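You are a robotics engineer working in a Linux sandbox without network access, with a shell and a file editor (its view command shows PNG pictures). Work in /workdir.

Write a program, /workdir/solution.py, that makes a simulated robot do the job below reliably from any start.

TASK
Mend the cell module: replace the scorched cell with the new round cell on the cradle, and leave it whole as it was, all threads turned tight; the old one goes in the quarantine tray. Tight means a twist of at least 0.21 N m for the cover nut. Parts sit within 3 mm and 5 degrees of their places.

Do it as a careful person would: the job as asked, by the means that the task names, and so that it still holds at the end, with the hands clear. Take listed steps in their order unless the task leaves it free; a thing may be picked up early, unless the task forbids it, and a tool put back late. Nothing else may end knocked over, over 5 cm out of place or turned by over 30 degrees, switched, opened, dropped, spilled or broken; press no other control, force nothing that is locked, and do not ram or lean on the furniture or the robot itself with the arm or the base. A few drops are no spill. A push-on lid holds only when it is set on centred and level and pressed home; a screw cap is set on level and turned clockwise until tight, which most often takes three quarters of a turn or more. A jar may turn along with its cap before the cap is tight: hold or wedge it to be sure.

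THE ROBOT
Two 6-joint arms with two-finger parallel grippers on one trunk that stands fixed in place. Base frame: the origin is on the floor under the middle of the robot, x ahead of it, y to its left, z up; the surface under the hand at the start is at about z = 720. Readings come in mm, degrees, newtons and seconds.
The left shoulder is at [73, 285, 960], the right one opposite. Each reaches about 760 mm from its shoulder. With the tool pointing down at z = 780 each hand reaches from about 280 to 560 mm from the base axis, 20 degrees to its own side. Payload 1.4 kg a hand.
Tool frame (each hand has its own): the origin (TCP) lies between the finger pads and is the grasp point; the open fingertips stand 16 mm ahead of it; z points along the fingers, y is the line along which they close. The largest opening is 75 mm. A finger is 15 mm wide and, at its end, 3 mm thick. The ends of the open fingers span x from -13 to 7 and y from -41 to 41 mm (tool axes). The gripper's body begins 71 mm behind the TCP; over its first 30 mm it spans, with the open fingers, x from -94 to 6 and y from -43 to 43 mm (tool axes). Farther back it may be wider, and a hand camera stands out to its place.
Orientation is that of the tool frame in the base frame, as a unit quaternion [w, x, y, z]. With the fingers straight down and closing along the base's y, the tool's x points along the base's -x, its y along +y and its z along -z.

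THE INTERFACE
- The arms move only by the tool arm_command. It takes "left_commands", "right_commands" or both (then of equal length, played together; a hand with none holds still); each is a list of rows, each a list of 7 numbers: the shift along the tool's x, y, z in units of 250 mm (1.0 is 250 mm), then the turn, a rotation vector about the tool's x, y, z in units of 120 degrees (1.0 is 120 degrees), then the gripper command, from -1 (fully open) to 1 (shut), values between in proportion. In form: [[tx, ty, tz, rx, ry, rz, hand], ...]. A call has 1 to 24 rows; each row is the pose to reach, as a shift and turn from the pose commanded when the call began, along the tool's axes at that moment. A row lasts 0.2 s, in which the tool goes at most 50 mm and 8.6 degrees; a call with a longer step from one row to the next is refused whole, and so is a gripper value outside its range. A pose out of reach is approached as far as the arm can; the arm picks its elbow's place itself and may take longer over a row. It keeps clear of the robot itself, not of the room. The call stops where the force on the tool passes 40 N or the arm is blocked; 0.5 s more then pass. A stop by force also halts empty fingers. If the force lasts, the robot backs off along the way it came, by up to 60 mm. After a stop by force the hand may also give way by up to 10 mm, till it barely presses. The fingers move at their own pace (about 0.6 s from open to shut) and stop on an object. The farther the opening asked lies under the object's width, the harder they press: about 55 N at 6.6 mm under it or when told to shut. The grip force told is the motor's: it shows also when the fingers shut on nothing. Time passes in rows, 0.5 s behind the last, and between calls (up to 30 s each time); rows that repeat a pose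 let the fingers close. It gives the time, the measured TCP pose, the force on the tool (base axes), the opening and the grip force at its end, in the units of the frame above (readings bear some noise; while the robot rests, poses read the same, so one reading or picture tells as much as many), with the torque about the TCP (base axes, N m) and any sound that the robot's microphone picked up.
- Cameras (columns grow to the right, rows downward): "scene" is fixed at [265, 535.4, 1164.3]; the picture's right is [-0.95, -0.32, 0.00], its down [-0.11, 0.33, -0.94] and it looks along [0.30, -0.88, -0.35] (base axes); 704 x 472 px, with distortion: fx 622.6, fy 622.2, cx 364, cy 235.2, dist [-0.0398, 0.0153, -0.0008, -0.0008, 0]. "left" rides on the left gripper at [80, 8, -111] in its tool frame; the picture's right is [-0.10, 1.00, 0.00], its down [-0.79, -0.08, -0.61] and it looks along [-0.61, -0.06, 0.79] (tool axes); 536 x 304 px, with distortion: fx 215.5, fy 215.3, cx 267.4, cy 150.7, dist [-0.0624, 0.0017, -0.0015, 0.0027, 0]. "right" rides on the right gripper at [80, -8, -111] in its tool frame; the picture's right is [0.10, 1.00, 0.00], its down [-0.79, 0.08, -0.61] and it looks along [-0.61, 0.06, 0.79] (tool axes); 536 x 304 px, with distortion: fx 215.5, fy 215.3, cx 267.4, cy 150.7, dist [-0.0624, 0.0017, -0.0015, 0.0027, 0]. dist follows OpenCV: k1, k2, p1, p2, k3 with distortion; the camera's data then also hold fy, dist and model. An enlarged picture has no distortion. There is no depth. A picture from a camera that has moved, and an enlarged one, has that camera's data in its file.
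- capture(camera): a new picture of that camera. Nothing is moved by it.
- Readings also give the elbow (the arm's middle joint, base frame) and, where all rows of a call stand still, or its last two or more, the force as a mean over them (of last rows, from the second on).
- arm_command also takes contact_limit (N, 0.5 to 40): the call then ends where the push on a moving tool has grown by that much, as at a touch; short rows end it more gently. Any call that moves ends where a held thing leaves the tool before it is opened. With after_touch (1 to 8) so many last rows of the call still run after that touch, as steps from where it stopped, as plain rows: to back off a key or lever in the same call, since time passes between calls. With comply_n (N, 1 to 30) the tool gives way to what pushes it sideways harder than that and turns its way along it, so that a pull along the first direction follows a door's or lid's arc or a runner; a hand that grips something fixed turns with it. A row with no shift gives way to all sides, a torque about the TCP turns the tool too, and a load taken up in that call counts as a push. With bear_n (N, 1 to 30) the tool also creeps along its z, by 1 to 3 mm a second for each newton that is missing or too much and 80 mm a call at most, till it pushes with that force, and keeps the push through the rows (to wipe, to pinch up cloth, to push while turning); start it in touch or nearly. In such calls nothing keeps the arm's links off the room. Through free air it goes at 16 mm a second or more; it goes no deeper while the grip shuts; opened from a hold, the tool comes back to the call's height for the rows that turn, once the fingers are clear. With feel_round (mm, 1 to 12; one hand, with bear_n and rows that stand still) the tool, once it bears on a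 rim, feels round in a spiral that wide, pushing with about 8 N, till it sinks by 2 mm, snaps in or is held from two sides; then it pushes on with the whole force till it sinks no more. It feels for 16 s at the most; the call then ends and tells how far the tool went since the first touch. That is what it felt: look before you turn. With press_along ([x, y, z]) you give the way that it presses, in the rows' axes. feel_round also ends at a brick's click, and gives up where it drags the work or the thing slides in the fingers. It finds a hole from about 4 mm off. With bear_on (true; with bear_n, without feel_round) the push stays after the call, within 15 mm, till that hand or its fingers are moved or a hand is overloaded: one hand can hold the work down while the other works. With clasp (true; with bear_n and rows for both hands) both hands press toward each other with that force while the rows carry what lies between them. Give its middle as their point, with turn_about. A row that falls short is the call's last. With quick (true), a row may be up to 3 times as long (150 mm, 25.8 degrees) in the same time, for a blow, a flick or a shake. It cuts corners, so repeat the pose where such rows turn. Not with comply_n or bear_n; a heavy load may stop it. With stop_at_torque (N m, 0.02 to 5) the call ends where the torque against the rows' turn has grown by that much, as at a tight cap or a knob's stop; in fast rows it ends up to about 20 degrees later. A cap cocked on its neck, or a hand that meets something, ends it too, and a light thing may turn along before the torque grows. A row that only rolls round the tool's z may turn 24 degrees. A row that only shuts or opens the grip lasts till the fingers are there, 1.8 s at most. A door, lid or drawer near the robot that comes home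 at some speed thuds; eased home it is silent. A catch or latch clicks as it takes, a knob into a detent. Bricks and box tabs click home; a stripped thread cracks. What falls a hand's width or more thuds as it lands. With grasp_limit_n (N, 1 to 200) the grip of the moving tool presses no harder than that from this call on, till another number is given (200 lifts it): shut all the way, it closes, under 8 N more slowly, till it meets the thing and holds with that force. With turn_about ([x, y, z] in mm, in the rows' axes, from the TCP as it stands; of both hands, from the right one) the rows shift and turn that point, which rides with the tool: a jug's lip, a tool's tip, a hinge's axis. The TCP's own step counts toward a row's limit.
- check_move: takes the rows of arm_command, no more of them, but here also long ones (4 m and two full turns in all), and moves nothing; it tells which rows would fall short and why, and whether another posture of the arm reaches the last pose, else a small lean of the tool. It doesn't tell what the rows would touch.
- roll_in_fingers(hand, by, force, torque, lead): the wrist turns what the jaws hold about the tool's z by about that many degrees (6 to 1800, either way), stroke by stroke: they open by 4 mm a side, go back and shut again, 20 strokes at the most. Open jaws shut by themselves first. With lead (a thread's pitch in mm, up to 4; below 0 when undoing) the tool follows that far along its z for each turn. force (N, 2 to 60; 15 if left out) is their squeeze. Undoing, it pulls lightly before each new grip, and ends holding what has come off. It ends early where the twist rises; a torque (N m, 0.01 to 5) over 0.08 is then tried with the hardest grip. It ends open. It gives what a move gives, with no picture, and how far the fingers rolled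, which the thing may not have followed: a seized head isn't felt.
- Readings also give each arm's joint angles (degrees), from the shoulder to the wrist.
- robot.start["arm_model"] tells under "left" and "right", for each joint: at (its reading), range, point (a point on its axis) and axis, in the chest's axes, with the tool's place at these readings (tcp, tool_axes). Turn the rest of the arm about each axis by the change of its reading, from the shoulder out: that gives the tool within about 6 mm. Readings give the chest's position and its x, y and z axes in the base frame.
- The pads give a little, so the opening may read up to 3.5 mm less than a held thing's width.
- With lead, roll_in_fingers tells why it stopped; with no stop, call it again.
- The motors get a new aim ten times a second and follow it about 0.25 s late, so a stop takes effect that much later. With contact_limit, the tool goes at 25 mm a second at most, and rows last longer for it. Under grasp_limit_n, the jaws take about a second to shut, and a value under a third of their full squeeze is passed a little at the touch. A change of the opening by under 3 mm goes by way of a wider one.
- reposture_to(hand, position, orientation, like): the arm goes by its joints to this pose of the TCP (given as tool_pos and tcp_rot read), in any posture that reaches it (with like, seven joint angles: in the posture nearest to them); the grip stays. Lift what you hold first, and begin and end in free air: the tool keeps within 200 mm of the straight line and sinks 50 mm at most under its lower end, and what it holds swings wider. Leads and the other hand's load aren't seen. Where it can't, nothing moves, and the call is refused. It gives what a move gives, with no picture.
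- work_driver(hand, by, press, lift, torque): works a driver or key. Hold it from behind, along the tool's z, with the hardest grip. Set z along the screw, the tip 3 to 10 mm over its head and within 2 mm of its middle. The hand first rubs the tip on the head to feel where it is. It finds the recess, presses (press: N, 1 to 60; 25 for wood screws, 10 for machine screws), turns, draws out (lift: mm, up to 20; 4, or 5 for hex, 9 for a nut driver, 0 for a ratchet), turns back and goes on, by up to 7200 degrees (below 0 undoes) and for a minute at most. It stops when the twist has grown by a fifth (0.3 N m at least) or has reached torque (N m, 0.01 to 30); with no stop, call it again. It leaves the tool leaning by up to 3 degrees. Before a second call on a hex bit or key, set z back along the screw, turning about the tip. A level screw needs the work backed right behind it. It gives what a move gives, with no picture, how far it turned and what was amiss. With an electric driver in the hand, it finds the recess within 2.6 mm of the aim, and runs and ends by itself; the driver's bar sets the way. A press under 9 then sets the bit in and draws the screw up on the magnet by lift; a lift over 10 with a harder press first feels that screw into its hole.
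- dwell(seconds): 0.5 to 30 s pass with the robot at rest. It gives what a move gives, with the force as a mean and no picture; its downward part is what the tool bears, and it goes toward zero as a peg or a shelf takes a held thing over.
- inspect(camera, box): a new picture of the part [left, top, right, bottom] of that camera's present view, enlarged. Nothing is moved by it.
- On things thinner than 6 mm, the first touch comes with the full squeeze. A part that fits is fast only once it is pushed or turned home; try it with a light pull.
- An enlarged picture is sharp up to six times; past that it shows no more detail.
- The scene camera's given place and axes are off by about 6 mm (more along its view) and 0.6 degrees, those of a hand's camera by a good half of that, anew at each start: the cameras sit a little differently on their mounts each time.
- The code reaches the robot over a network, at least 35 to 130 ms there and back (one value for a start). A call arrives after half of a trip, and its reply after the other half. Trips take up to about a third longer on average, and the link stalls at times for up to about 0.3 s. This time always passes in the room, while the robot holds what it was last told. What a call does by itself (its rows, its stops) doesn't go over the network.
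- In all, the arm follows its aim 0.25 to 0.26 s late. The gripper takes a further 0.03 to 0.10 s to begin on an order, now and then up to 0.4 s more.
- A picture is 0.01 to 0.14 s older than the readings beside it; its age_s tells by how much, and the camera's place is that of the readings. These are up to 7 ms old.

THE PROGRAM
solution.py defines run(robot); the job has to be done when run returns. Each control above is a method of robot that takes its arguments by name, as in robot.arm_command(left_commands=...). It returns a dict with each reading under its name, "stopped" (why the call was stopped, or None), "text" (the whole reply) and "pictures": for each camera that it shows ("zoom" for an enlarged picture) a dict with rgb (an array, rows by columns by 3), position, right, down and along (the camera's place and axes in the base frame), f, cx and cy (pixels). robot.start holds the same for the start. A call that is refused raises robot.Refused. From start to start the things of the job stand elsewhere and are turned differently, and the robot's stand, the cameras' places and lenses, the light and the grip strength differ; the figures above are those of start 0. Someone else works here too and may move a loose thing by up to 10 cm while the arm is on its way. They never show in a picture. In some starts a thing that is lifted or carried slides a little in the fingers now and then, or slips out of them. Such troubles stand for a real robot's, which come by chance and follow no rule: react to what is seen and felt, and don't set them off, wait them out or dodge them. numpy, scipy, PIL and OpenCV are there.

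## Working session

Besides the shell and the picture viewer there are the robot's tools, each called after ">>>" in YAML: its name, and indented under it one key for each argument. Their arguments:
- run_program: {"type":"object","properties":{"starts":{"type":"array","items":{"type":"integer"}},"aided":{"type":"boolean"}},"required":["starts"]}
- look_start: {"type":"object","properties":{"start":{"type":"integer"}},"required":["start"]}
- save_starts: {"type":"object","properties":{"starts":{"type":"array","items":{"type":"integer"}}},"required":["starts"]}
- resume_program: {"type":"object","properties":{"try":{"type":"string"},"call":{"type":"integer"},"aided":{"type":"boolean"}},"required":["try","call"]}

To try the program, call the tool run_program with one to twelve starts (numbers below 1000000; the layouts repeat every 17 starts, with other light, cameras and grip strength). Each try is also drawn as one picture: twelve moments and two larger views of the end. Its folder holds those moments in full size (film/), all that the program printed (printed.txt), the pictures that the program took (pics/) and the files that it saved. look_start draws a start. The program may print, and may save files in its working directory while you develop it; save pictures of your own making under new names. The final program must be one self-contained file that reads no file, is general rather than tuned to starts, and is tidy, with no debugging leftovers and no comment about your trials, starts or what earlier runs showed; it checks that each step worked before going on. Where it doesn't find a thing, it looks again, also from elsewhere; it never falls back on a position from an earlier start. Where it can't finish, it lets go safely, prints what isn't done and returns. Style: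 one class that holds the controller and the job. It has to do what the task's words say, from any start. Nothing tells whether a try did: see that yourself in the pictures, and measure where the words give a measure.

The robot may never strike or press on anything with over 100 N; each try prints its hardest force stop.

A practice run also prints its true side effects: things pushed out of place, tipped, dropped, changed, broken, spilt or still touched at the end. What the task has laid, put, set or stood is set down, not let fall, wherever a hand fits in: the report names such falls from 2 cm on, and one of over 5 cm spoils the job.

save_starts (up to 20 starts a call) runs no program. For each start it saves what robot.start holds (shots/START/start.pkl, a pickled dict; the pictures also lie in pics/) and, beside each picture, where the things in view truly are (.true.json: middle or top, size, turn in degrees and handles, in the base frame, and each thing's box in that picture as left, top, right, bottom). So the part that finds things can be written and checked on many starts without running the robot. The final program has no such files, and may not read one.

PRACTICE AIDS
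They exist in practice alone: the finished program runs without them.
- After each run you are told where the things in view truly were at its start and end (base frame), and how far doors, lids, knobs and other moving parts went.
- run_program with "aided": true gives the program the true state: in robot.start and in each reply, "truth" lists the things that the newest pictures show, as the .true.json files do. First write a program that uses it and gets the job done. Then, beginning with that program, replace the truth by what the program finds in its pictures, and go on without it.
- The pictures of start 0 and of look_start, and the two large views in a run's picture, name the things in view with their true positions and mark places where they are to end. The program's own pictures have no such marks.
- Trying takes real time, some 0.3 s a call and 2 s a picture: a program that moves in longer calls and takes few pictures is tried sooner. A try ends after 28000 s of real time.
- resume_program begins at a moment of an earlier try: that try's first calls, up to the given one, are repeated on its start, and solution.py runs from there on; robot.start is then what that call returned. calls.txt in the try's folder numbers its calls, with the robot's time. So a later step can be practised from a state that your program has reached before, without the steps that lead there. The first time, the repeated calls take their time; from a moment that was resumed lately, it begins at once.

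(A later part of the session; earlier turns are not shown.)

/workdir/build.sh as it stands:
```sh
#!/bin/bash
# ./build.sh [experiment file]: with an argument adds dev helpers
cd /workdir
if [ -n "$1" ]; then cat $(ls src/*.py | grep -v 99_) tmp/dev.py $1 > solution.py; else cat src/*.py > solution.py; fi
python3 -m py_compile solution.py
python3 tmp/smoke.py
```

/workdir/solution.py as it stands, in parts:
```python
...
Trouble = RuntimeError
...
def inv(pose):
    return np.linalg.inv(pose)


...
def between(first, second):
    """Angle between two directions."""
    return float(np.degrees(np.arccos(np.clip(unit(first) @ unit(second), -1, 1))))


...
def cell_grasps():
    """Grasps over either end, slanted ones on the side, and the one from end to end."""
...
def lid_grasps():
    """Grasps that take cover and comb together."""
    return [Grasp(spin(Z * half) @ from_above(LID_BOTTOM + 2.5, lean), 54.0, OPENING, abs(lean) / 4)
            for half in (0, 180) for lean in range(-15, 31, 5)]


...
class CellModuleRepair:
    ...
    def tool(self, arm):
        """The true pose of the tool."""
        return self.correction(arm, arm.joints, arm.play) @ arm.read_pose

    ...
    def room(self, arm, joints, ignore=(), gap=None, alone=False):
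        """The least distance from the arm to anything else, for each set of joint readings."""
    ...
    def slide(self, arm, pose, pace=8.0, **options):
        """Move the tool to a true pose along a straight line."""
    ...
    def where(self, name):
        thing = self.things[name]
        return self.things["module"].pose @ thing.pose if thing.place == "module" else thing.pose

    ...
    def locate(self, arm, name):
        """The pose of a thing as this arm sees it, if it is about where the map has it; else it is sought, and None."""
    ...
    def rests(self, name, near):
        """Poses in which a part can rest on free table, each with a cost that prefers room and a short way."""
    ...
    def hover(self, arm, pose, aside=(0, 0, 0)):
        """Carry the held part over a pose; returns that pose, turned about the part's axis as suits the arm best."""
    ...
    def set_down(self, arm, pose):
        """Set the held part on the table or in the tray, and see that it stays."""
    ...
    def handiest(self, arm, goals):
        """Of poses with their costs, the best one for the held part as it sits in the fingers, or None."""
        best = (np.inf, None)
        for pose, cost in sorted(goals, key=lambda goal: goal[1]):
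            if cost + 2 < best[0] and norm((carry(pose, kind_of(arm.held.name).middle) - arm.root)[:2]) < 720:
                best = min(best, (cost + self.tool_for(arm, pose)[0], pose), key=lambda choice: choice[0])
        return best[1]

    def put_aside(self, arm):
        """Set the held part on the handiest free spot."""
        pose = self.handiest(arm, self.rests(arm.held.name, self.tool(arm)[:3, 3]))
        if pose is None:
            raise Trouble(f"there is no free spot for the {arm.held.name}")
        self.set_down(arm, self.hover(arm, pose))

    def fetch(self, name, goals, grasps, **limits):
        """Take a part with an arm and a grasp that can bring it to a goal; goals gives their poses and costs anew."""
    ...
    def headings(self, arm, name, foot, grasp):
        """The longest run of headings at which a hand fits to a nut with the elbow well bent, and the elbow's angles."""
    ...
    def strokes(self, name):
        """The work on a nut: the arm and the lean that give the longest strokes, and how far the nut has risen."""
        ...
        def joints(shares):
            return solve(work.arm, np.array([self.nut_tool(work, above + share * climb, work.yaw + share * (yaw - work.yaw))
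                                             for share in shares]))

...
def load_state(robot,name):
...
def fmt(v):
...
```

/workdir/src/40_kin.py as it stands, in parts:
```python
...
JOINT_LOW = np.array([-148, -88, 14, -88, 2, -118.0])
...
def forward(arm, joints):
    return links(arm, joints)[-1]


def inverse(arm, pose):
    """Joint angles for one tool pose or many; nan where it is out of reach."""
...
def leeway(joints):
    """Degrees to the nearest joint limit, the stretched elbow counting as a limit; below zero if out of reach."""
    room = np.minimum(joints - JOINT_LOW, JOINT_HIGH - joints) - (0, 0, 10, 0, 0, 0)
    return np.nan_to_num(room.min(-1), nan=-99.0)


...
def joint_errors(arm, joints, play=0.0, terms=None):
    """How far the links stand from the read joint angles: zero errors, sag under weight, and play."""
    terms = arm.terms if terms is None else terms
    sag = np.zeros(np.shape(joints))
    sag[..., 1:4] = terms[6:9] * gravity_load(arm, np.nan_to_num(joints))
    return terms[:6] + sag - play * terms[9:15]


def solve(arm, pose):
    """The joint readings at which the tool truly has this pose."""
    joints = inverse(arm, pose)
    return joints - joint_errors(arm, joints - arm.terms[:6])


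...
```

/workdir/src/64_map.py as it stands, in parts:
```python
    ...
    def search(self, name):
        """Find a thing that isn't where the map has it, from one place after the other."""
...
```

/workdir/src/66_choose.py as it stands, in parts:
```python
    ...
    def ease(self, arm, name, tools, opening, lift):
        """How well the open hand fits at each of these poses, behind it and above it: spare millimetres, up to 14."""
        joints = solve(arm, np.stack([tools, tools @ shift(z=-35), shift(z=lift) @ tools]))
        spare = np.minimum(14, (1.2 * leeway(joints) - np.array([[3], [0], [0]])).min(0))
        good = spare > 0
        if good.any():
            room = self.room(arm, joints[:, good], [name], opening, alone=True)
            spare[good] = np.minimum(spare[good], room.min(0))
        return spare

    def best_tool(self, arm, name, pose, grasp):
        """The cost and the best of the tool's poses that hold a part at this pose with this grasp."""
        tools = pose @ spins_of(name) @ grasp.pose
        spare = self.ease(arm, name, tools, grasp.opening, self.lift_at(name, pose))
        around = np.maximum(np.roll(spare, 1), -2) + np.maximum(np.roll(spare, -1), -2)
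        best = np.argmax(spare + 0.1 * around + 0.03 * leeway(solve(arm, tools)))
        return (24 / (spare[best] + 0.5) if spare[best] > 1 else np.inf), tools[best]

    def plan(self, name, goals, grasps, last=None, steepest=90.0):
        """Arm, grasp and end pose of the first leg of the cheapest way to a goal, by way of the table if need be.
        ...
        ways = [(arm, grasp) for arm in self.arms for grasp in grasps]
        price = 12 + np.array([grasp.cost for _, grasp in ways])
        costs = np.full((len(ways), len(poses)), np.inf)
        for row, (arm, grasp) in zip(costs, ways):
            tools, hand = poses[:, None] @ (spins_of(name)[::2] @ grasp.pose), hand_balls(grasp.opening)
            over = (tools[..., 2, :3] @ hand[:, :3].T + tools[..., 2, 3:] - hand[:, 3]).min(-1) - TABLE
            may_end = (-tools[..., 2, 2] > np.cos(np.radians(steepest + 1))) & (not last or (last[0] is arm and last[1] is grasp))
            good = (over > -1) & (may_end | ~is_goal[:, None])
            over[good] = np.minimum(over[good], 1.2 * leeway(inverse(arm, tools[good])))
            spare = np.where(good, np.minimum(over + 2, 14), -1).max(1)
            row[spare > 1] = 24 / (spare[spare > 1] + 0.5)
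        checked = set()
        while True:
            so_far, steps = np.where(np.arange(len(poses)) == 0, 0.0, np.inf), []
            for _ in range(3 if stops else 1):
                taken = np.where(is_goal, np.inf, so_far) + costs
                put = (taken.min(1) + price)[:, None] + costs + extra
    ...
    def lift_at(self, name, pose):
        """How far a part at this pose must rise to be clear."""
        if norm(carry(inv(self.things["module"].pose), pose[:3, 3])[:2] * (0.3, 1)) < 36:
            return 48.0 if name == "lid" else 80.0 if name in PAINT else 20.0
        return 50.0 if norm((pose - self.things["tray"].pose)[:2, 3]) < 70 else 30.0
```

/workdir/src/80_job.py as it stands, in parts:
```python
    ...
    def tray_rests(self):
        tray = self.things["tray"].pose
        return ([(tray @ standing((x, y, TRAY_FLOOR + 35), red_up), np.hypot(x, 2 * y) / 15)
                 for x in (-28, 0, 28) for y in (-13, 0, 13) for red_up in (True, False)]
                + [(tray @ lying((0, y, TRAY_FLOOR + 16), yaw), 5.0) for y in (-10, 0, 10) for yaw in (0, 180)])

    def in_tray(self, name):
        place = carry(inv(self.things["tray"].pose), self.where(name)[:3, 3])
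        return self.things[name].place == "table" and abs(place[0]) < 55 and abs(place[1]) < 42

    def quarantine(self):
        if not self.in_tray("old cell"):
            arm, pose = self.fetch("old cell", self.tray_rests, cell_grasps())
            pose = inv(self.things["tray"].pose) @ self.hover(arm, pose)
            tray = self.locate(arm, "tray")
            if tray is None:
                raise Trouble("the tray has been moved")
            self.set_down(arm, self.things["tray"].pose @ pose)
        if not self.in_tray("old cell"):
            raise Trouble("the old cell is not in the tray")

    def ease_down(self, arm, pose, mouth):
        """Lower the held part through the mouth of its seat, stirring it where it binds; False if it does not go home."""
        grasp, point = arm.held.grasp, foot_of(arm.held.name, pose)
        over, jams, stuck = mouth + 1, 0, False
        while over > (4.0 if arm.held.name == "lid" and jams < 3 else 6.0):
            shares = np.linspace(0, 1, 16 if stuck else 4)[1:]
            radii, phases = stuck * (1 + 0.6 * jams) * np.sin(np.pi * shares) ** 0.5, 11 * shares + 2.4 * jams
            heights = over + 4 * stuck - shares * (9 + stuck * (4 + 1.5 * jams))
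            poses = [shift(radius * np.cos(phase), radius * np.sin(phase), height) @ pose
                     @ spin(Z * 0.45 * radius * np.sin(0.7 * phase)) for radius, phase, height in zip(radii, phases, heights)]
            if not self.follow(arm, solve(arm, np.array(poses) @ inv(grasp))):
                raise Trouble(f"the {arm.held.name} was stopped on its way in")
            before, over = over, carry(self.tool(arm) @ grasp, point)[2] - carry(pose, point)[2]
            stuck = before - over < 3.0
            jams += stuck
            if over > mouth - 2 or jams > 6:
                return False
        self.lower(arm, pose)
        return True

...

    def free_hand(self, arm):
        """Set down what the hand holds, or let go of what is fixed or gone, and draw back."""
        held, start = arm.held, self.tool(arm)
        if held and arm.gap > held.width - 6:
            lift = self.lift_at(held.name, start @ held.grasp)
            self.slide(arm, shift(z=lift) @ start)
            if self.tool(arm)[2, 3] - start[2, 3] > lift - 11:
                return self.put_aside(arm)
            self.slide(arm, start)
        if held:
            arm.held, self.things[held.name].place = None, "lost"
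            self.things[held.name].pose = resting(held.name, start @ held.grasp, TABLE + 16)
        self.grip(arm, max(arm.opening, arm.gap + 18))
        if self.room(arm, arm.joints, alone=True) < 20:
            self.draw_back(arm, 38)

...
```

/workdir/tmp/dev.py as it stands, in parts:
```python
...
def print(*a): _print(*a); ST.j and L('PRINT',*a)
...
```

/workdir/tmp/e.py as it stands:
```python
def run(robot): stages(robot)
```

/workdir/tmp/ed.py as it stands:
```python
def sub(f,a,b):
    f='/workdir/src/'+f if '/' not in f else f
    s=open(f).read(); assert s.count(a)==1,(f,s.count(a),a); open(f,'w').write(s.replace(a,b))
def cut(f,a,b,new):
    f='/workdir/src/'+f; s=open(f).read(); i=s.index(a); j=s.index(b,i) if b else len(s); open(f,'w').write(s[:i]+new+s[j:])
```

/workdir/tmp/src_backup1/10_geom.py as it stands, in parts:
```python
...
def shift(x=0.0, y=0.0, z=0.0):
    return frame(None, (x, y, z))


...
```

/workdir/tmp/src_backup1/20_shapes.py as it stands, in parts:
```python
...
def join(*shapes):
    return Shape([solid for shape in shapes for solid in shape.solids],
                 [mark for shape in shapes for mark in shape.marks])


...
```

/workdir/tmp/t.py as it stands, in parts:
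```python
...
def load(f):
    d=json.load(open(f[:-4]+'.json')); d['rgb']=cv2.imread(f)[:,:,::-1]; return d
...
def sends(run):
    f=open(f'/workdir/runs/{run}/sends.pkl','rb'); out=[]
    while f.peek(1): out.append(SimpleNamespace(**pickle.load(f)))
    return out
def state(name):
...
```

```bash
cd /workdir; cat src/54_kinds.py
```

```text
# ---------------------------------------------------------------- what is handled, and how

# look is the shape whose edges are fitted; spread is the doubt of a guess.
Kind = namedtuple("Kind", "look body middle spread weight balls", defaults=[0.0, ()])
# pose is the tool's in the part's axes; the fingers come with this opening and close on this width.
Grasp = namedtuple("Grasp", "pose width opening cost", defaults=[0.0])
KINDS = {"module": Kind(None, None, (0, 0, 80), (5, 5, 6, 2, 2, 3)),
         "tray": Kind(TRAY_OUTLINE, TRAY, (0, 0, 20), (12, 12, 6, 1, 1, 10)),
         "lid": Kind(LID, LID, (0, 0, 90), (5, 5, 6, 2, 2, 3), 3.6,
                     [(x, y, 88, 16) for x in np.linspace(-96, 96, 9) for y in (-13, 13)]),
         "nut": Kind(NUT, NUT, (0, 0, 11), (5, 5, 3, 0.7, 0.7, 0.01), 0.1, [(0, 0, 11, 14), (0, 0, 7, 7)]),
         "cell": Kind(CELL, CELL, (0, 0, 0), (6, 6, 6, 2, 2, 0.01), 1.2, [(0, 0, z, 17) for z in (-20, 0, 20)])}
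NUTS = dict(zip(("left nut", "right nut"), STUDS))
PAINT = {"old cell": "brown", "new cell": "green"}
SPINS = np.array([spin(Z * angle) for angle in range(0, 360, 10)])


def kind_of(name):
    return KINDS[name.split()[-1]]


def spins_of(name):
    """The turns about its own axis that leave a part as it was."""
    return SPINS[:1] if name == "lid" else SPINS


def foot_of(name, pose):
    """The middle of the lower end of a part that stands in this pose, in its own axes."""
    return Z * (LID_BOTTOM if name == "lid" else -35 * np.sign(pose[2, 2]) if name in PAINT else 0)


def pinch(height, slant, depth=8.0):
    """The tool's pose in a part's axes: it grips the z axis at this height, its own z turned away from it by slant."""
    return shift(z=height) @ spin(Y * slant) @ shift(2.5, 0, -depth)


def from_above(tips, lean):
    """A pinch from above that leans the camera down and has the fingertips at this height."""
    return pinch(tips + 8.3 * np.cos(np.radians(lean)) + 8.1 * abs(np.sin(np.radians(lean))), 180 - lean)


def nut_grasp(lean):
    return Grasp(from_above(6.5, lean), 27.3, 42.0)


def nut_grasps():
    return [nut_grasp(lean) for lean in (5, 20, 35, 50)]


def cell_grasps():
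    """Grasps over either end, slanted ones on the side, and the one from end to end."""
    grasps = [Grasp(spin(X * quarter) @ pinch(0, 0), 70.0, OPENING, 10.0) for quarter in (90, -90)]
    for end, way in ((0, -1), (180, 1)):
        for slant in (-30, -20, -10, 0, 10, 20, 30):
            grasps.append(Grasp(pinch(way * 23 * np.cos(np.radians(slant)), end + slant), 32.0, 46.0, abs(slant) / 5))
        for slant in (-62, -55, -48, -40, 40, 48, 55, 62, 75, 90, 105):
            grasps += [Grasp(pinch(way * share * np.cos(np.radians(slant)), end + slant, 10), 32.0, 44.0, 6.0) for share in (5, 18)]
    return grasps


def lid_grasps():
    """Grasps that take cover and comb together."""
    return [Grasp(spin(Z * half) @ from_above(LID_BOTTOM + 2.5, lean), 54.0, OPENING, abs(lean) / 4)
            for half in (0, 180) for lean in range(-15, 31, 5)]


def resting(name, pose, height):
    """The pose of a part at rest that is nearest to a measured one, its middle at this height."""
    middle = np.array(kind_of(name).middle, float)
    place = np.r_[carry(pose, middle)[:2], height]
    if name in PAINT:
        return standing(place, pose[2, 2] > 0) if abs(pose[2, 2]) > 0.7 else lying(place, heading(pose[:3, 2]))
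    return frame(turn(Z * (0 if name in NUTS else heading(pose[:3, 0]))), place - middle)


def lookouts(arm):
    """High poses from which the hand's camera sees the table; the arm waits in the last one."""
    return [solve(arm, pointing_down((x, y * arm.side, z), yaw * arm.side, lean)) for x, y, z, yaw, lean in
            ((380, 110, 1020, 0, 24), (330, 200, 990, -15, 0), (340, 420, 1000, 12, 6), (310, 380, 1020, -12, 24))]


def spread_out(points, count, first=0):
    """Indices of so many points that lie far from each other."""
    chosen = [first]
    while len(chosen) < min(count, len(points)):
        chosen.append(int(np.linalg.norm(points[:, None] - points[chosen], axis=2).min(1).argmax()))
    return chosen
```

```bash
cd /workdir; cat > tmp/tq.py <<'E'
import sys,re
for r in sys.argv[1:]:
    print('--',r); cur=None; out=[]
    for l in open('/workdir/runs/%s/log.txt'%r):
        if '=====' in l:
            if out: print(cur,' '.join(out[-9:]))
            out=[]; cur=l.split('=====')[1].split()[0]
        elif 'sweep' in l and cur in('10','11','12'):
            m=re.search(r'r(-?[\d.]+)\) (-?[\d.]+) (\S+)',l); z=re.search(r'Mz (\S+).* y(\S+) N\[.*, (\S+)\] y(\S+)',l)
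            if m.group(3)=='=': out.append('%s@%d'%(z.group(1),float(z.group(4))-float(z.group(2)))); last='r%s z%s'%(m.group(1),z.group(3))
        if 'tighten' in l and out: pass
        if '=====' not in l and out and 'sweep' in l: tail=last
        if '=====' in l and cur in('11','12','13'): print('     ',tail)
E
python3 tmp/tq.py 041_start{20,22,26,27,28,29,30}
```

```text
-- 041_start20
10 0.17@165 0.20@154 0.23@145 0.21@143 0.24@141 0.19@138 0.26@129 0.29@126 0.30@124
      r-0.16 z833.0
11 0.42@33 0.46@28 0.46@25 0.46@22 0.46@20 0.47@17 0.42@13 0.47@9 0.47@7
      r-0.16 z833.0
12 0.48@123 0.68@123
      r-0.17 z833.0
-- 041_start22
10 0.20@151 0.27@142 0.28@140 0.28@137 0.29@134 0.28@131 0.28@129 0.31@126 0.35@123
      r-0.28 z833.0
11 0.18@-46 0.15@-48 0.21@-50 0.29@-70 0.39@275 0.47@269 0.48@265
      r0.00 z833.0
12 0.47@123 0.56@121
      r-0.30 z833.0
-- 041_start26
10 0.17@159 0.21@156 0.25@148 0.19@145 0.28@135 0.27@132 0.26@130 0.29@127 0.29@123
      r-0.21 z833.0
11 0.14@153 0.17@150 0.18@148 0.24@128 0.36@109 0.41@100 0.39@97 0.46@91 0.48@89
      r-0.05 z833.0
12 0.48@124 0.51@122
      r-0.22 z833.0
-- 041_start27
10 0.18@-110 0.18@239 0.21@228 0.24@221 0.27@216 0.24@214 0.25@209 0.30@205 0.30@202
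      r-0.26 z833.0
11 0.14@240 0.19@237 0.21@235 0.27@215 0.32@197 0.44@184 0.44@182 0.51@179 0.54@176
      r-0.04 z833.0
12 0.25@202 0.36@201 0.40@198 0.45@193 0.41@191 0.47@186 0.51@184
      r-0.32 z833.0
-- 041_start28
10 0.09@41 0.10@39 0.17@37 0.08@35 0.31@15 0.27@12 0.28@8 0.33@5 0.34@3
      r-0.39 z833.0
11 0.21@251 0.20@249 0.18@246 0.21@227 0.30@207 0.47@193 0.50@190
      r-0.03 z833.0
12 0.26@1 0.31@-2 0.25@-4 0.51@-21 0.54@-25
      r-0.47 z833.0
-- 041_start29
10 0.20@155 0.23@147 0.23@141 0.28@136 0.26@133 0.31@130 0.24@127 0.33@122 0.33@120
      r-0.25 z833.0
11 0.23@244 0.32@241 0.28@239 0.35@222 0.45@212 0.47@209 0.50@206
      r0.03 z833.0
12 0.42@119 0.51@117 0.50@115
      r-0.27 z833.0
-- 041_start30
10 0.26@62 0.27@59 0.27@57 0.30@53 0.27@51 0.30@48 0.28@45 0.31@42 0.37@39
      r-0.42 z833.0
11 0.20@252 0.17@249 0.18@247 0.29@227 0.41@212 0.45@207 0.42@205 0.47@201 0.52@198
      r-0.01 z834.0
12 0.44@39 0.41@38 0.50@37 0.57@35
      r-0.45 z833.0
```

```bash
cd /workdir; cat tmp/t.py; cat src/40_kin.py; cat > tmp/t30.py <<'E'
from t import *
S=sends('041_start26')
for d in S:
    if 385<=d['call']<=393: print(d['call'],d['after'].round(0),d['by'][-3:])
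E
cd tmp; python3 t30.py
```

```text
import sys; sys.path.insert(0,'/workdir')
from solution import *
import json,glob,pickle
np.set_printoptions(precision=2,suppress=True,linewidth=170)
def load(f):
    d=json.load(open(f[:-4]+'.json')); d['rgb']=cv2.imread(f)[:,:,::-1]; return d
if __name__=='__main__':
  fs=sorted(glob.glob('/workdir/runs/011_start2/pics/*zoom*.png'))
  ims=[]
  for f in fs[7:9]:
    d=load(f); print({k:v for k,v in d.items() if k!='rgb'})
    v=make_view(d); rgb,shown,grid=plan_view(v,824,(521,-350),190)
    print(len(lid_guesses(v,824,(521,-350),190)))
    ims.append(rgb*shown[...,None])
  cv2.imwrite('/workdir/tmp/m.png',np.hstack(ims)[:,:,::-1])
def views(path,*tags):
    out=[]
    f=open(path,'rb'); all_=[]
    while f.peek(1): all_+=pickle.load(f)
    for tag,d,k in all_:
        if not tags or any(t in tag for t in tags):
            v=SimpleNamespace(**d); v.rgb=v.rgb.astype('f4'); v.tag=tag; v.k=k; out.append(v)
    return out
def sends(run):
    f=open(f'/workdir/runs/{run}/sends.pkl','rb'); out=[]
    while f.peek(1): out.append(SimpleNamespace(**pickle.load(f)))
    return out
def state(name):
    def cv(o):
        t=o[0]
        if t=='NS': return SimpleNamespace(**{k:cv(v) for k,v in o[1].items()})
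        if t=='NT': return globals()[o[1]](*[cv(v) for v in o[2]])
        if t=='L': return [cv(v) for v in o[1]]
        if t=='T': return tuple(cv(v) for v in o[1])
        if t=='D': return {k:cv(v) for k,v in o[1].items()}
        return o[1]
    j=CellModuleRepair.__new__(CellModuleRepair); vars(j).update(cv(pickle.load(open('/workdir/runs/'+name+'.pkl','rb')))); return j


# ---------------------------------------------------------------- the arms and hands

JOINT_LOW = np.array([-148, -88, 14, -88, 2, -118.0])
JOINT_HIGH = np.array([173, 118, 175, 88, 178, 118.0])
UPPER_ARM, FOREARM, FOREARM_BEND = 264.0, float(np.hypot(245, 60)), heading((245, 60))
# How far each joint trails its aim by friction, either way and per N m of load, and how far its link trails the motor by play.
FRICTION_LAG = np.array([[0.42, 0.25, 0.7, 0.5, 0.6, 0.65], [0.42, 0.2, 1.0, 0.5, 0.6, 0.65]])
LOAD_LAG = np.array([0, 0.1, 0, 0.55, 0, 0])
PLAY = np.array([0.24, 0.05, 0.03, 0.03, 0.11, 0.09])
LEAST_STEP = np.array([0.2, 0.25, 0.12, 0.06, 0.06, 0.1])
STIFFNESS = np.array([75, 75, 75, 10, 10, 10.0])
USUAL_ERRORS = np.r_[np.zeros(6), 0.05, 0.05, 0.4, PLAY]
WRIST_FRICTION = 0.12
OPENING = 75.0


def hinge(axis, degrees, then):
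    """A stack of poses: a turn about one axis, then a shift."""
    first, second = (axis + 1) % 3, (axis + 2) % 3
    pose = np.tile(np.eye(4), np.shape(degrees) + (1, 1))
    cos, sin = np.cos(np.radians(degrees)), np.sin(np.radians(degrees))
    pose[..., first, first], pose[..., first, second] = cos, -sin
    pose[..., second, first], pose[..., second, second] = sin, cos
    return pose @ shift(*then)


def links(arm, joints):
    """Frames at the shoulder, elbow, wrist, the hand's root and the tool, for one set of joint angles or many."""
    angle = np.moveaxis(np.asarray(joints, float), -1, 0)
    shoulder = shift(*arm.root) @ hinge(2, -arm.side * angle[0], (20, 0, 0))
    elbow = shoulder @ hinge(1, angle[1], (0, 0, UPPER_ARM))
    wrist = elbow @ hinge(1, angle[2] - 90, (245, 0, 60))
    hand = wrist @ hinge(1, angle[3] - 90, (0, 0, -74))
    tool = hand @ hinge(0, arm.side * (angle[4] - 90), (0, 0, 0)) @ hinge(2, arm.side * angle[5], (-44, 0, -166.3))
    return shoulder, elbow, wrist, hand, tool @ np.diag([-1.0, 1, -1, 1])


def forward(arm, joints):
    return links(arm, joints)[-1]


def inverse(arm, pose):
    """Joint angles for one tool pose or many; nan where it is out of reach."""
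    x, z = pose[..., :3, 0], pose[..., :3, 2]
    hand = pose[..., :3, 3] - 166.3 * z - 44 * x - arm.root
    out = unit(hand * (1, 1, 0))
    side = np.cross(Z, out)
    pitch = np.arctan2((z * out).sum(-1), -z[..., 2])
    lower = np.sin(pitch)[..., None] * out - np.cos(pitch)[..., None] * Z
    wrist = hand - 74 * lower
    reach, height = (wrist * out).sum(-1) - 20, wrist[..., 2]
    with np.errstate(invalid="ignore"):
        bend = np.arccos((reach ** 2 + height ** 2 - UPPER_ARM ** 2 - FOREARM ** 2) / (2 * UPPER_ARM * FOREARM))
    lift = np.arctan2(reach, height) - np.arctan2(FOREARM * np.sin(bend), UPPER_ARM + FOREARM * np.cos(bend))
    elbow = bend + np.radians(FOREARM_BEND)
    back = np.cross(side, lower)
    roll = np.arctan2((np.cross(back, x) * z).sum(-1), (back * x).sum(-1))
    swing = np.arcsin(np.clip((z * side).sum(-1), -1, 1))
    return np.degrees(np.stack([-arm.side * np.arctan2(out[..., 1], out[..., 0]), lift, elbow,
                                np.pi - pitch - lift - elbow, np.pi / 2 + arm.side * swing, -arm.side * roll], -1))


def leeway(joints):
    """Degrees to the nearest joint limit, the stretched elbow counting as a limit; below zero if out of reach."""
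    room = np.minimum(joints - JOINT_LOW, JOINT_HIGH - joints) - (0, 0, 10, 0, 0, 0)
    return np.nan_to_num(room.min(-1), nan=-99.0)


def gravity_load(arm, joints):
    """Rough torque of the arm's own weight on the shoulder, elbow and wrist (N m)."""
    shoulder, elbow, wrist, _, tool = links(arm, joints)
    weights = ((elbow[..., :3, 3], 15.0), (wrist[..., :3, 3], 10.0), (carry(tool, (-44, 0, -130)), 10.0))
    return np.stack([sum(weight * ((place - joint[..., :3, 3]) * shoulder[..., :3, 0]).sum(-1)
                         for place, weight in weights[first:]) / 1000
                     for first, joint in enumerate((shoulder, elbow, wrist))], -1)


def joint_errors(arm, joints, play=0.0, terms=None):
    """How far the links stand from the read joint angles: zero errors, sag under weight, and play."""
    terms = arm.terms if terms is None else terms
    sag = np.zeros(np.shape(joints))
    sag[..., 1:4] = terms[6:9] * gravity_load(arm, np.nan_to_num(joints))
    return terms[:6] + sag - play * terms[9:15]


def solve(arm, pose):
    """The joint readings at which the tool truly has this pose."""
    joints = inverse(arm, pose)
    return joints - joint_errors(arm, joints - arm.terms[:6])


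def pointing_down(place, yaw, lean=0.0):
    """A tool pose with the camera behind the fingers as seen along yaw, and the fingers leaning that way."""
    return frame(turn(yaw * Z) @ turn(-lean * Y) @ np.diag([-1.0, 1, -1]), place)


def finger_outline(gap):
    """The edges of the two fingers that the hand's camera sees against the background."""
    lines = (((5.6, 3.5, 13.6), (5.6, 7.67, -9.2), -Y), ((5.5, 8.75, -12.6), (5.5, 17.5, -32.7), -Y),
             ((3.7, 0.2, 16.2), (-4.8, 0.2, 16.3), Y), ((-8.26, 0.22, 13.8), (-17.7, 0.22, 3.8), Y),
             ((5.7, 0.8, 15.6), (5.7, 2.4, 15.6), -Z))
    return Shape([], [(line_rows((start + Y * gap / 2) * mirror, (end + Y * gap / 2) * mirror, inward * mirror, ANY, 1.0),
                       unit(X - Z)) for start, end, inward in lines for mirror in ((1, 1, 1), (1, -1, 1))])


def hand_hulls(gap):
    """Corners of convex pieces that together cover the hand as its camera sees it."""
    tip = [(6.5, -1, 17.5), (6.5, 4.5, 17.5), (-6, -1, 17.5), (-6, 4.5, 17.5), (6.5, 9.5, -11), (6.5, -1, -11),
           (-36, -1, -9), (-36, 9.5, -9)]
    root = tip[4:] + [(x, y, z) for x in (6.5, -98) for y in (-1, 29) for z in (-51, -71)]
    body = [(x, y, z) for x in (7, -96) for y in (-48, 48) for z in (-60, -105)]
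    return [(np.array(part) + Y * gap / 2) * (1, side, 1) for part in (tip, root) for side in (1, -1)] + [np.array(body)]


def hand_shape(gap):
    """Boxes in the tool's axes that cover the hand as another camera sees it."""
    steps = ((-8, 17, 4), (-18, 11, 6), (-27, 2, 8), (-38, -7, 12), (-60, -16, 19), (-98, -36, 28))
    fingers = [Box((back, low, -71), (6, low + thick, tip)) for back, tip, thick in steps for low in (gap / 2, -gap / 2 - thick)]
    return Shape(fingers + [Box((-96, -46, -105), (7, 46, -66)), Box((0, -20, -137), (103, 20, -103)), Drum(-44, 0, 36, -240, -100)])


def hand_balls(gap):
    """Balls (x, y, z, radius) in the tool's axes that fill the fingers, the hand and its camera."""
    finger = [(x, 1.7, 14.6, 1.7) for x in (4, 0, -4)] + [(x, 2.3, 8, 2.3) for x in (3.3, -4, -11)]
    finger += [(x, 3, 0, 3) for x in (2.6, -8, -19)] + [(x, 4.2, -11, 4.2) for x in (1.5, -10, -21, -32)]
    finger += [(x, 7, -25, 7) for x in (-1, -15, -30, -45)] + [(x, 9, -40, 9) for x in (-3, -20, -40, -60)]
    finger += [(x, 11, -60, 11) for x in (-5, -25, -45, -65, -86)]
    finger = np.array(finger) + (0, gap / 2, 0, 0)
    body = [(x, y, -79, 15) for x in (-8, -32, -56, -81) for y in (-30, 0, 30)] + [(-84, 0, -103, 14)]
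    body += [(-44, 0, z, 31) for z in (-110, -140, -170, -200)]
    camera = [(x, 0, -124, 10) for x in (0, 20, 40, 60)] + [(86, y, -120, 17) for y in (-7, 7)]
    return np.vstack([finger, finger * (1, -1, 1, 1), body, camera])


def arm_balls(arm, joints):
    """Centres and radii of balls that fill the forearm and the wrist."""
    _, elbow, wrist, hand, _ = links(arm, joints)
    forearm = carry(wrist, [(-share * 245, 0, -share ** 3 * 60) for share in np.linspace(0, 1, 6)])
    motor = carry(hand, [(45, 0, 0), (45, 0, 40)])
    return np.concatenate([forearm, motor], -2), np.array([46.0] * 6 + [40.0] * 2)Traceback (most recent call last):
  File "/workdir/tmp/t30.py", line 4, in <module>
    if 385<=d['call']<=393: print(d['call'],d['after'].round(0),d['by'][-3:])
            ~^^^^^^^^
TypeError: 'types.SimpleNamespace' object is not subscriptable
```

```bash
cd /workdir/tmp; cat > t30.py <<'E'
from t import *
S=sends('041_start26')
for d in S:
    if 385<=d.call<=393: print(d.call,d.after.round(0),d.by[-3:])
j=state('041_start26/s7'); arm=j.arms[1]; q=[d for d in S if d.call<=393][-1].after
T=forward(arm,q+joint_errors(arm,q))
for s in np.linspace(0,110,6): print(s,solve(arm,shift(s,0,-4)@T).round(0))
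E
python3 t30.py
```

```text
385 [ -30.   76.   39.   66.   91. -103.] ['take', 'close', 'grip']
386 [ -30.   74.   37.   67.   91. -103.] ['move', 'slide', 'follow']
387 [ -29.   73.   38.   68.   91. -103.] ['move', 'slide', 'follow']
388 [ -30.   73.   37.   70.   91. -103.] ['move', 'slide', 'follow']
391 [ 44.  37.  81.  61.  90. -50.] ['go', 'travel', 'follow']
0.0 [ 44.  37.  82.  61.  90. -50.]
22.0 [ 42.  41.  75.  63.  90. -52.]
44.0 [ 40.  45.  68.  66.  90. -54.]
66.0 [ 39.  50.  60.  70.  90. -55.]
88.0 [ 37.  56.  49.  75.  90. -57.]
110.0 [ 36.  64.  32.  83.  90. -58.]
```

```bash
cd /workdir; cat tmp/ed.py; cat > tmp/f1.py <<'E'
from ed import *
sub('40_kin.py','''def gravity_load(arm, joints):''','''def spare_reach(joints):
    """The leeway as about the millimetres that the tool could go on, which are few once the elbow is nearly stretched."""
    return np.minimum(1.2 * leeway(joints), ((np.nan_to_num(joints[..., 2]) - JOINT_LOW[2]) ** 2 - 100) / 70)


def gravity_load(arm, joints):''')
sub('66_choose.py','spare = np.minimum(14, (1.2 * leeway(joints) - np.array([[3], [0], [0]])).min(0))',
 'spare = np.minimum(np.minimum(14, 1.2 * leeway(joints[0]) - 3), spare_reach(joints).min(0))')
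sub('66_choose.py','1.2 * leeway(inverse(arm, tools[good]))','spare_reach(inverse(arm, tools[good]))')
cut('80_job.py','    def quarantine(self):','    def ease_down','''    def quarantine(self):
        if not self.in_tray("old cell"):
            arm, pose = self.fetch("old cell", self.tray_rests, cell_grasps())
            for _ in range(3):
                pose = inv(self.things["tray"].pose) @ self.hover(arm, pose)
                if self.locate(arm, "tray") is not None:
                    self.set_down(arm, self.things["tray"].pose @ pose)
                    break
                pose = self.handiest(arm, self.tray_rests())
                if pose is None:
                    break
        if not self.in_tray("old cell"):
            raise Trouble("the old cell is not in the tray")

''')
cut('80_job.py','    def free_hand(self, arm):','        if held:\n','''    def lifts_clear(self, arm):
        """Lift the held part away from what it is near, as far as the arm reaches; False if it turns out to be fixed."""
        start = self.tool(arm)
        if self.room(arm, arm.joints, alone=True) > 6:
            return True
        lift = self.lift_at(arm.held.name, start @ arm.held.grasp)
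        while lift > 0 and leeway(solve(arm, shift(z=lift) @ start)) < -3:
            lift -= 4
        self.slide(arm, shift(z=lift) @ start)
        if self.tool(arm)[2, 3] - start[2, 3] > lift - 11:
            return True
        self.slide(arm, start)
        return False

    def free_hand(self, arm):
        """Set down what the hand holds, or let go of what is fixed or gone, and draw back."""
        held, start = arm.held, self.tool(arm)
        if held and arm.gap > held.width - 6 and self.lifts_clear(arm):
            return self.put_aside(arm)
''')
E
cd tmp; python3 f1.py; cd ..; cp solution.py tmp/sol_prev.py; ./build.sh tmp/e.py; sed -n '/def lifts_clear/,/def recover/p' src/80_job.py
cat > tmp/t31.py <<'E'
import sys,importlib,time,glob,pickle
sys.path.insert(0,'/workdir')
import numpy as np
def run(modname):
    m=importlib.import_module(modname); g=vars(m); out={}
    for r in sorted(glob.glob('/workdir/runs/041_start*'))+sorted(glob.glob('/workdir/runs/040_start*'))+sorted(glob.glob('/workdir/runs/036_start*')):
        for k in (1,2,3,5,6,7):
            try: j=m.load_state(None,r+'/s%d.pkl'%k)
            except FileNotFoundError: continue
            try:
                if k in(1,2): w=j.strokes(list(m.NUTS)[k-1]); y,e=j.headings(w.arm,w.name,w.foot,w.grasp); s='%s l%.0f %d'%(w.arm.name[0],m.between(w.grasp.pose[:3,2],-m.Z),np.ptp(y))
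                else:
                    p=(j.plan('lid',j.rests('lid',j.where('lid')[:3,3]),m.lid_grasps()) if k==3 else j.plan('old cell',j.tray_rests(),m.cell_grasps()) if k==5 else
                       j.plan('new cell',[(j.things['module'].pose@j.seat,0.)],m.cell_grasps(),steepest=20) if k==6 else j.plan('lid',[(j.things['module'].pose,0.)],m.lid_grasps()))
                    s='%s%s %d (%.0f %.0f)'%(p.arm.name[0],m.fmt(p.grasp),len(p.legs),*p.end[:2,3])
            except RuntimeError as e: s='!!'+str(e)
            out[r[-11:],k]=s
    return out
pickle.dump(run(sys.argv[1]),open(sys.argv[1]+'.res','wb'))
E
cd tmp; (python3 t31.py solution & python3 t31.py sol_prev; wait); python3 -c "
import pickle
a=pickle.load(open('sol_prev.res','rb'));b=pickle.load(open('solution.res','rb'))
print(len(a))
for k in a:
    if a[k]!=b[k] or '!!' in b[k]: print(k,a[k],'->',b[k])"
```

```text
def sub(f,a,b):
    f='/workdir/src/'+f if '/' not in f else f
    s=open(f).read(); assert s.count(a)==1,(f,s.count(a),a); open(f,'w').write(s.replace(a,b))
def cut(f,a,b,new):
    f='/workdir/src/'+f; s=open(f).read(); i=s.index(a); j=s.index(b,i) if b else len(s); open(f,'w').write(s[:i]+new+s[j:])
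smoke ok at reposture_to
    def lifts_clear(self, arm):
        """Lift the held part away from what it is near, as far as the arm reaches; False if it turns out to be fixed."""
        start = self.tool(arm)
        if self.room(arm, arm.joints, alone=True) > 6:
            return True
        lift = self.lift_at(arm.held.name, start @ arm.held.grasp)
        while lift > 0 and leeway(solve(arm, shift(z=lift) @ start)) < -3:
            lift -= 4
        self.slide(arm, shift(z=lift) @ start)
        if self.tool(arm)[2, 3] - start[2, 3] > lift - 11:
            return True
        self.slide(arm, start)
        return False

    def free_hand(self, arm):
        """Set down what the hand holds, or let go of what is fixed or gone, and draw back."""
        held, start = arm.held, self.tool(arm)
        if held and arm.gap > held.width - 6 and self.lifts_clear(arm):
            return self.put_aside(arm)
        if held:
            arm.held, self.things[held.name].place = None, "lost"
            self.things[held.name].pose = resting(held.name, start @ held.grasp, TABLE + 16)
        self.grip(arm, max(arm.opening, arm.gap + 18))
        if self.room(arm, arm.joints, alone=True) < 20:
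            self.draw_back(arm, 38)

    def recover(self):
94
('041_start18', 5) rG(-20 w32) 1 (464 90) -> rG(-30 w32) 1 (464 90)
('041_start20', 5) rG(-40 w32) 1 (533 148) -> rG(-40 w32) 1 (532 120)
('041_start22', 3) lG(155 w54) 1 (600 375) -> lG(150 w54) 1 (600 375)
('041_start22', 7) lG(155 w54) 1 (495 -24) -> lG(150 w54) 1 (495 -24)
('041_start27', 5) rG(-20 w32) 1 (525 4) -> rG(-30 w32) 1 (553 3)
('041_start28', 3) lG(180 w54) 1 (400 -25) -> lG(175 w54) 1 (400 -25)
('041_start28', 5) lG(-20 w32) 1 (615 311) -> lG(-30 w32) 1 (628 311)
('041_start28', 7) lG(180 w54) 1 (497 116) -> lG(175 w54) 1 (497 116)
('041_start30', 3) lG(180 w54) 1 (500 400) -> lG(175 w54) 1 (500 400)
('040_start21', 5) rG(-40 w32) 1 (527 154) -> rG(-48 w32) 1 (540 154)
('040_start24', 3) lG(-180 w54) 1 (475 500) -> lG(-165 w54) 1 (450 500)
('040_start24', 5) lG(-20 w32) 1 (614 348) -> lG(-30 w32) 1 (627 348)
('040_start24', 7) lG(-180 w54) 1 (540 182) -> lG(-175 w54) 1 (540 182)
('040_start25', 3) lG(170 w54) 1 (575 425) -> lG(165 w54) 1 (575 425)
('040_start25', 7) lG(170 w54) 1 (505 61) -> lG(165 w54) 1 (505 61)
('/036_start0', 5) rG(-30 w32) 1 (608 -56) -> rG(-40 w32) 1 (608 -56)
```

```bash
cd /workdir/tmp; python3 -c "
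import pickle
b=pickle.load(open('solution.res','rb'))
for k in b:
    if k[1] in(3,7): print(k,b[k],end='; ')"; cat > t30.py <<'E'
from t import *
j=state('041_start26/s7')
print({n:(t.place,t.pose[:2,3].round()) for n,t in j.things.items()})
for arm in j.arms:
  for g in lid_grasps():
    M=j.things['module'].pose; T=M@g.pose
    print(arm.name,fmt(g),'%.1f %.1f'%(j.best_tool(arm,'lid',M,g)[0],j.best_tool(arm,'lid',j.where('lid'),g)[0]),solve(arm,np.array([T,T@shift(z=-35),shift(z=48)@T]))[:,2].round(),solve(arm,T).round()) if np.isfinite(j.best_tool(arm,'lid',M,g)[0]) else 0
E
python3 t30.py
```

```text
('041_start18', 3) rG(-180 w54) 1 (575 -400); ('041_start20', 3) rG(-180 w54) 1 (325 -100); ('041_start20', 7) rG(-180 w54) 1 (487 -118); ('041_start22', 3) lG(150 w54) 1 (600 375); ('041_start22', 7) lG(150 w54) 1 (495 -24); ('041_start26', 3) rG(-175 w54) 1 (500 -600); ('041_start26', 7) rG(-180 w54) 1 (479 -42); ('041_start27', 3) rG(-175 w54) 1 (375 -450); ('041_start27', 7) rG(-175 w54) 1 (511 -216); ('041_start28', 3) lG(175 w54) 1 (400 -25); ('041_start28', 7) lG(175 w54) 1 (497 116); ('041_start29', 3) lG(175 w54) 1 (400 600); ('041_start29', 7) lG(175 w54) 1 (472 54); ('041_start30', 3) lG(175 w54) 1 (500 400); ('041_start30', 7) lG(175 w54) 1 (488 73); ('040_start21', 3) rG(175 w54) 1 (350 -75); ('040_start21', 7) rG(175 w54) 1 (479 -192); ('040_start23', 3) lG(175 w54) 1 (425 275); ('040_start23', 7) lG(175 w54) 1 (552 214); ('040_start24', 3) lG(-165 w54) 1 (450 500); ('040_start24', 7) lG(-175 w54) 1 (540 182); ('040_start25', 3) lG(165 w54) 1 (575 425); ('040_start25', 7) lG(165 w54) 1 (505 61); ('/036_start0', 3) rG(-160 w54) 1 (425 125); ('/036_start0', 7) rG(-160 w54) 1 (477 -229); ('036_start14', 3) rG(-160 w54) 1 (600 -225); ('036_start14', 7) rG(-160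 w54) 1 (452 -31); ('/036_start2', 3) rG(-175 w54) 1 (400 -375); ('/036_start2', 7) rG(-175 w54) 1 (513 -346); ('/036_start8', 3) lG(165 w54) 1 (575 400); ('/036_start8', 7) lG(165 w54) 1 (515 60); {'module': ('table', array([479., -42.])), 'lid': ('table', array([ 503., -603.])), 'left nut': ('table', array([525., 153.])), 'right nut': ('table', array([ 348., -150.])), 'board': ('table', array([ 733., -196.])), 'tray': ('table', array([682.,  34.])), 'new cell': ('module', array([-19.,   0.])), 'cradle': ('table', array([ 533., -322.])), 'old cell': ('table', array([682.,  32.]))}
left G(160 w54) 7.2 inf [43. 43. 31.] [ 39.  64.  43.  57.  76. -50.]
left G(155 w54) 1.8 inf [54. 55. 46.] [ 38.  59.  54.  49.  72. -50.]
left G(150 w54) 1.7 inf [62. 64. 56.] [ 36.  55.  62.  41.  68. -50.]
right G(-165 w54) 3.1 inf [77. 75. 73.] [ 22.  49.  77.  49.  77. 109.]
right G(-170 w54) 3.9 inf [74. 72. 69.] [ 24.  50.  74.  52.  82. 111.]
right G(-175 w54) 5.4 inf [71. 67. 65.] [ 26.  51.  71.  56.  86. 112.]
right G(180 w54) 9.6 inf [67. 62. 60.] [ 28.  53.  67.  60.  91. 114.]
right G(-180 w54) 9.0 8.0 [42. 35. 30.] [ 36.  65.  42.  72.  91. -58.]
right G(-175 w54) 2.5 inf [51. 46. 41.] [ 35.  61.  51.  66.  87. -59.]
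right G(-170 w54) 1.7 inf [57. 54. 49.] [ 33.  57.  57.  61.  82. -60.]
right G(-165 w54) 1.7 inf [63. 60. 55.] [ 31.  54.  63.  56.  78. -61.]
right G(-160 w54) 1.7 inf [67. 65. 61.] [ 30.  52.  67.  52.  73. -62.]
right G(-155 w54) 1.7 inf [72. 70. 66.] [ 28.  50.  72.  48.  68. -63.]
right G(-150 w54) 1.7 inf [75. 74. 70.] [ 26.  48.  75.  44.  63. -64.]
```

```bash
cd /workdir/tmp; cat > t30.py <<'E'
from t import *
j=state('041_start26/s7'); arm=j.arms[1]
for g in lid_grasps()[13:16]:
    T=j.where('lid')@g.pose; Q=solve(arm,np.array([T,T@shift(z=-35),shift(z=30)@T]))
    print(fmt(g),Q.round(),j.room(arm,Q,['lid'],75,True))
j=state('041_start26/s3'); arm=j.arms[1]
R=j.rests('lid',j.where('lid')[:3,3]); R.sort(key=lambda r:r[1]); print(len(R))
seen=set()
for p,c in R:
    k=tuple((p[:2,3]//100).astype(int))
    if k in seen: continue
    seen.add(k); print(fmt(p),'%.1f'%c,['%.1f'%min(j.best_tool(a,'lid',p,g)[0]+g.cost+j.best_tool(a,'lid',j.where('lid'),g)[0] for g in lid_grasps()) for a in j.arms])
print({n:(t.place,t.pose[:2,3].round()) for n,t in j.things.items()})
E
python3 t30.py; grep "lid" ../runs/041_start26/log.txt | head -12 | cut -c1-170
```

```text
G(-180 w54) [[ -30.   76.   38.   66.   91. -103.]
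 [ -30.   73.   35.   71.   91. -103.]
 [ -30.   74.   36.   71.   91. -103.]] [ 2.49 37.49 32.49]
G(-175 w54) [[ -31.   79.   30.   72.   86. -105.]
 [ -32.   79.   23.   79.   86. -105.]
 [ -31.   78.   26.   77.   86. -105.]] [ 2.63 37.49 32.63]
G(-170 w54) [[ -33.   nan   nan   nan   81. -107.]
 [ -34.   nan   nan   nan   81. -107.]
 [ -33.   nan   nan   nan   81. -107.]] [278. 278. 278.]
285
<475.0 -575.0 648.0 h-65.7 z(0.00 0.00)> 5.8 ['inf', 'inf']
<500.0 -600.0 648.0 h-85.7 z(0.00 0.00)> 5.9 ['inf', 'inf']
<500.0 -500.0 648.0 h-25.7 z(0.00 0.00)> 7.3 ['inf', '16.5']
<475.0 -500.0 648.0 h-25.7 z(0.00 0.00)> 7.5 ['inf', '13.0']
<375.0 -350.0 648.0 h-65.7 z(0.00 0.00)> 7.8 ['inf', '11.8']
<400.0 -400.0 648.0 h-65.7 z(0.00 0.00)> 8.4 ['inf', '11.8']
<300.0 -250.0 648.0 h-65.7 z(0.00 0.00)> 8.5 ['15.9', '11.2']
<275.0 -225.0 648.0 h-65.7 z(0.00 0.00)> 8.7 ['15.0', '11.2']
<375.0 -450.0 648.0 h-65.7 z(0.00 0.00)> 9.0 ['inf', '11.8']
<300.0 -50.0 648.0 h-125.7 z(0.00 0.00)> 9.9 ['14.9', '11.2']
<275.0 -200.0 648.0 h-65.7 z(0.00 0.00)> 10.3 ['15.0', '11.2']
<400.0 -300.0 648.0 h-85.7 z(0.00 0.00)> 17.7 ['inf', '11.2']
{'module': ('table', array([479., -44.])), 'lid': ('module', array([0., 0.])), 'left nut': ('table', array([525., 153.])), 'right nut': ('table', array([ 348., -150.])), 'board': ('table', array([ 733., -196.])), 'tray': ('table', array([694.,  19.])), 'new cell': ('cradle', array([ 531., -322.])), 'cradle': ('table', array([ 531., -322.]))}
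111 278s  slide L 8.0 = True err[ -0.7   1.2 -10. ] F[-4.  3. -8.] (1)
112 279s  slide L 5 = True err[ 0.9  1.9 -0.4] F[ 5. -4.  1.] (1)
120 293s  slide L 8.0 = True err[-1.6  0.2 -1.8] F[-2.  1. -4.] (1)
187 440s  slide R 8.0 = True err[ -1.9  -0.  -12.6] F[-10.  -3.  -9.] (1)
188 441s  slide R 5 = True err[-0.7  0.8 -0.8] F[-7. -4. -0.] (1)
194 454s  slide R 8.0 = True err[ 0.8  0.1 -3.6] F[-2.  0. -3.] (1)
209 474s  ===== 3 taking the lid off
209 474s  plan lid [285] [20] = plan R G(-175 w54) <500.0 -600.0 648.0 h-105.7 z(0.00 0.00)> final True legs 1  (0)
209 474s  take> R lid G(-175 w54)
220 490s   close R lid G(-175 w54) = None gap 53.7 58 (1)
237 515s   examine R lid = <502.4 -603.4 648.0 h-105.8 z(0.00 0.01)> [1.00 238] T[505.0, -602.0, 742.0] y-106.0 t0 (1)
374 728s  ===== 7 putting the lid back
```

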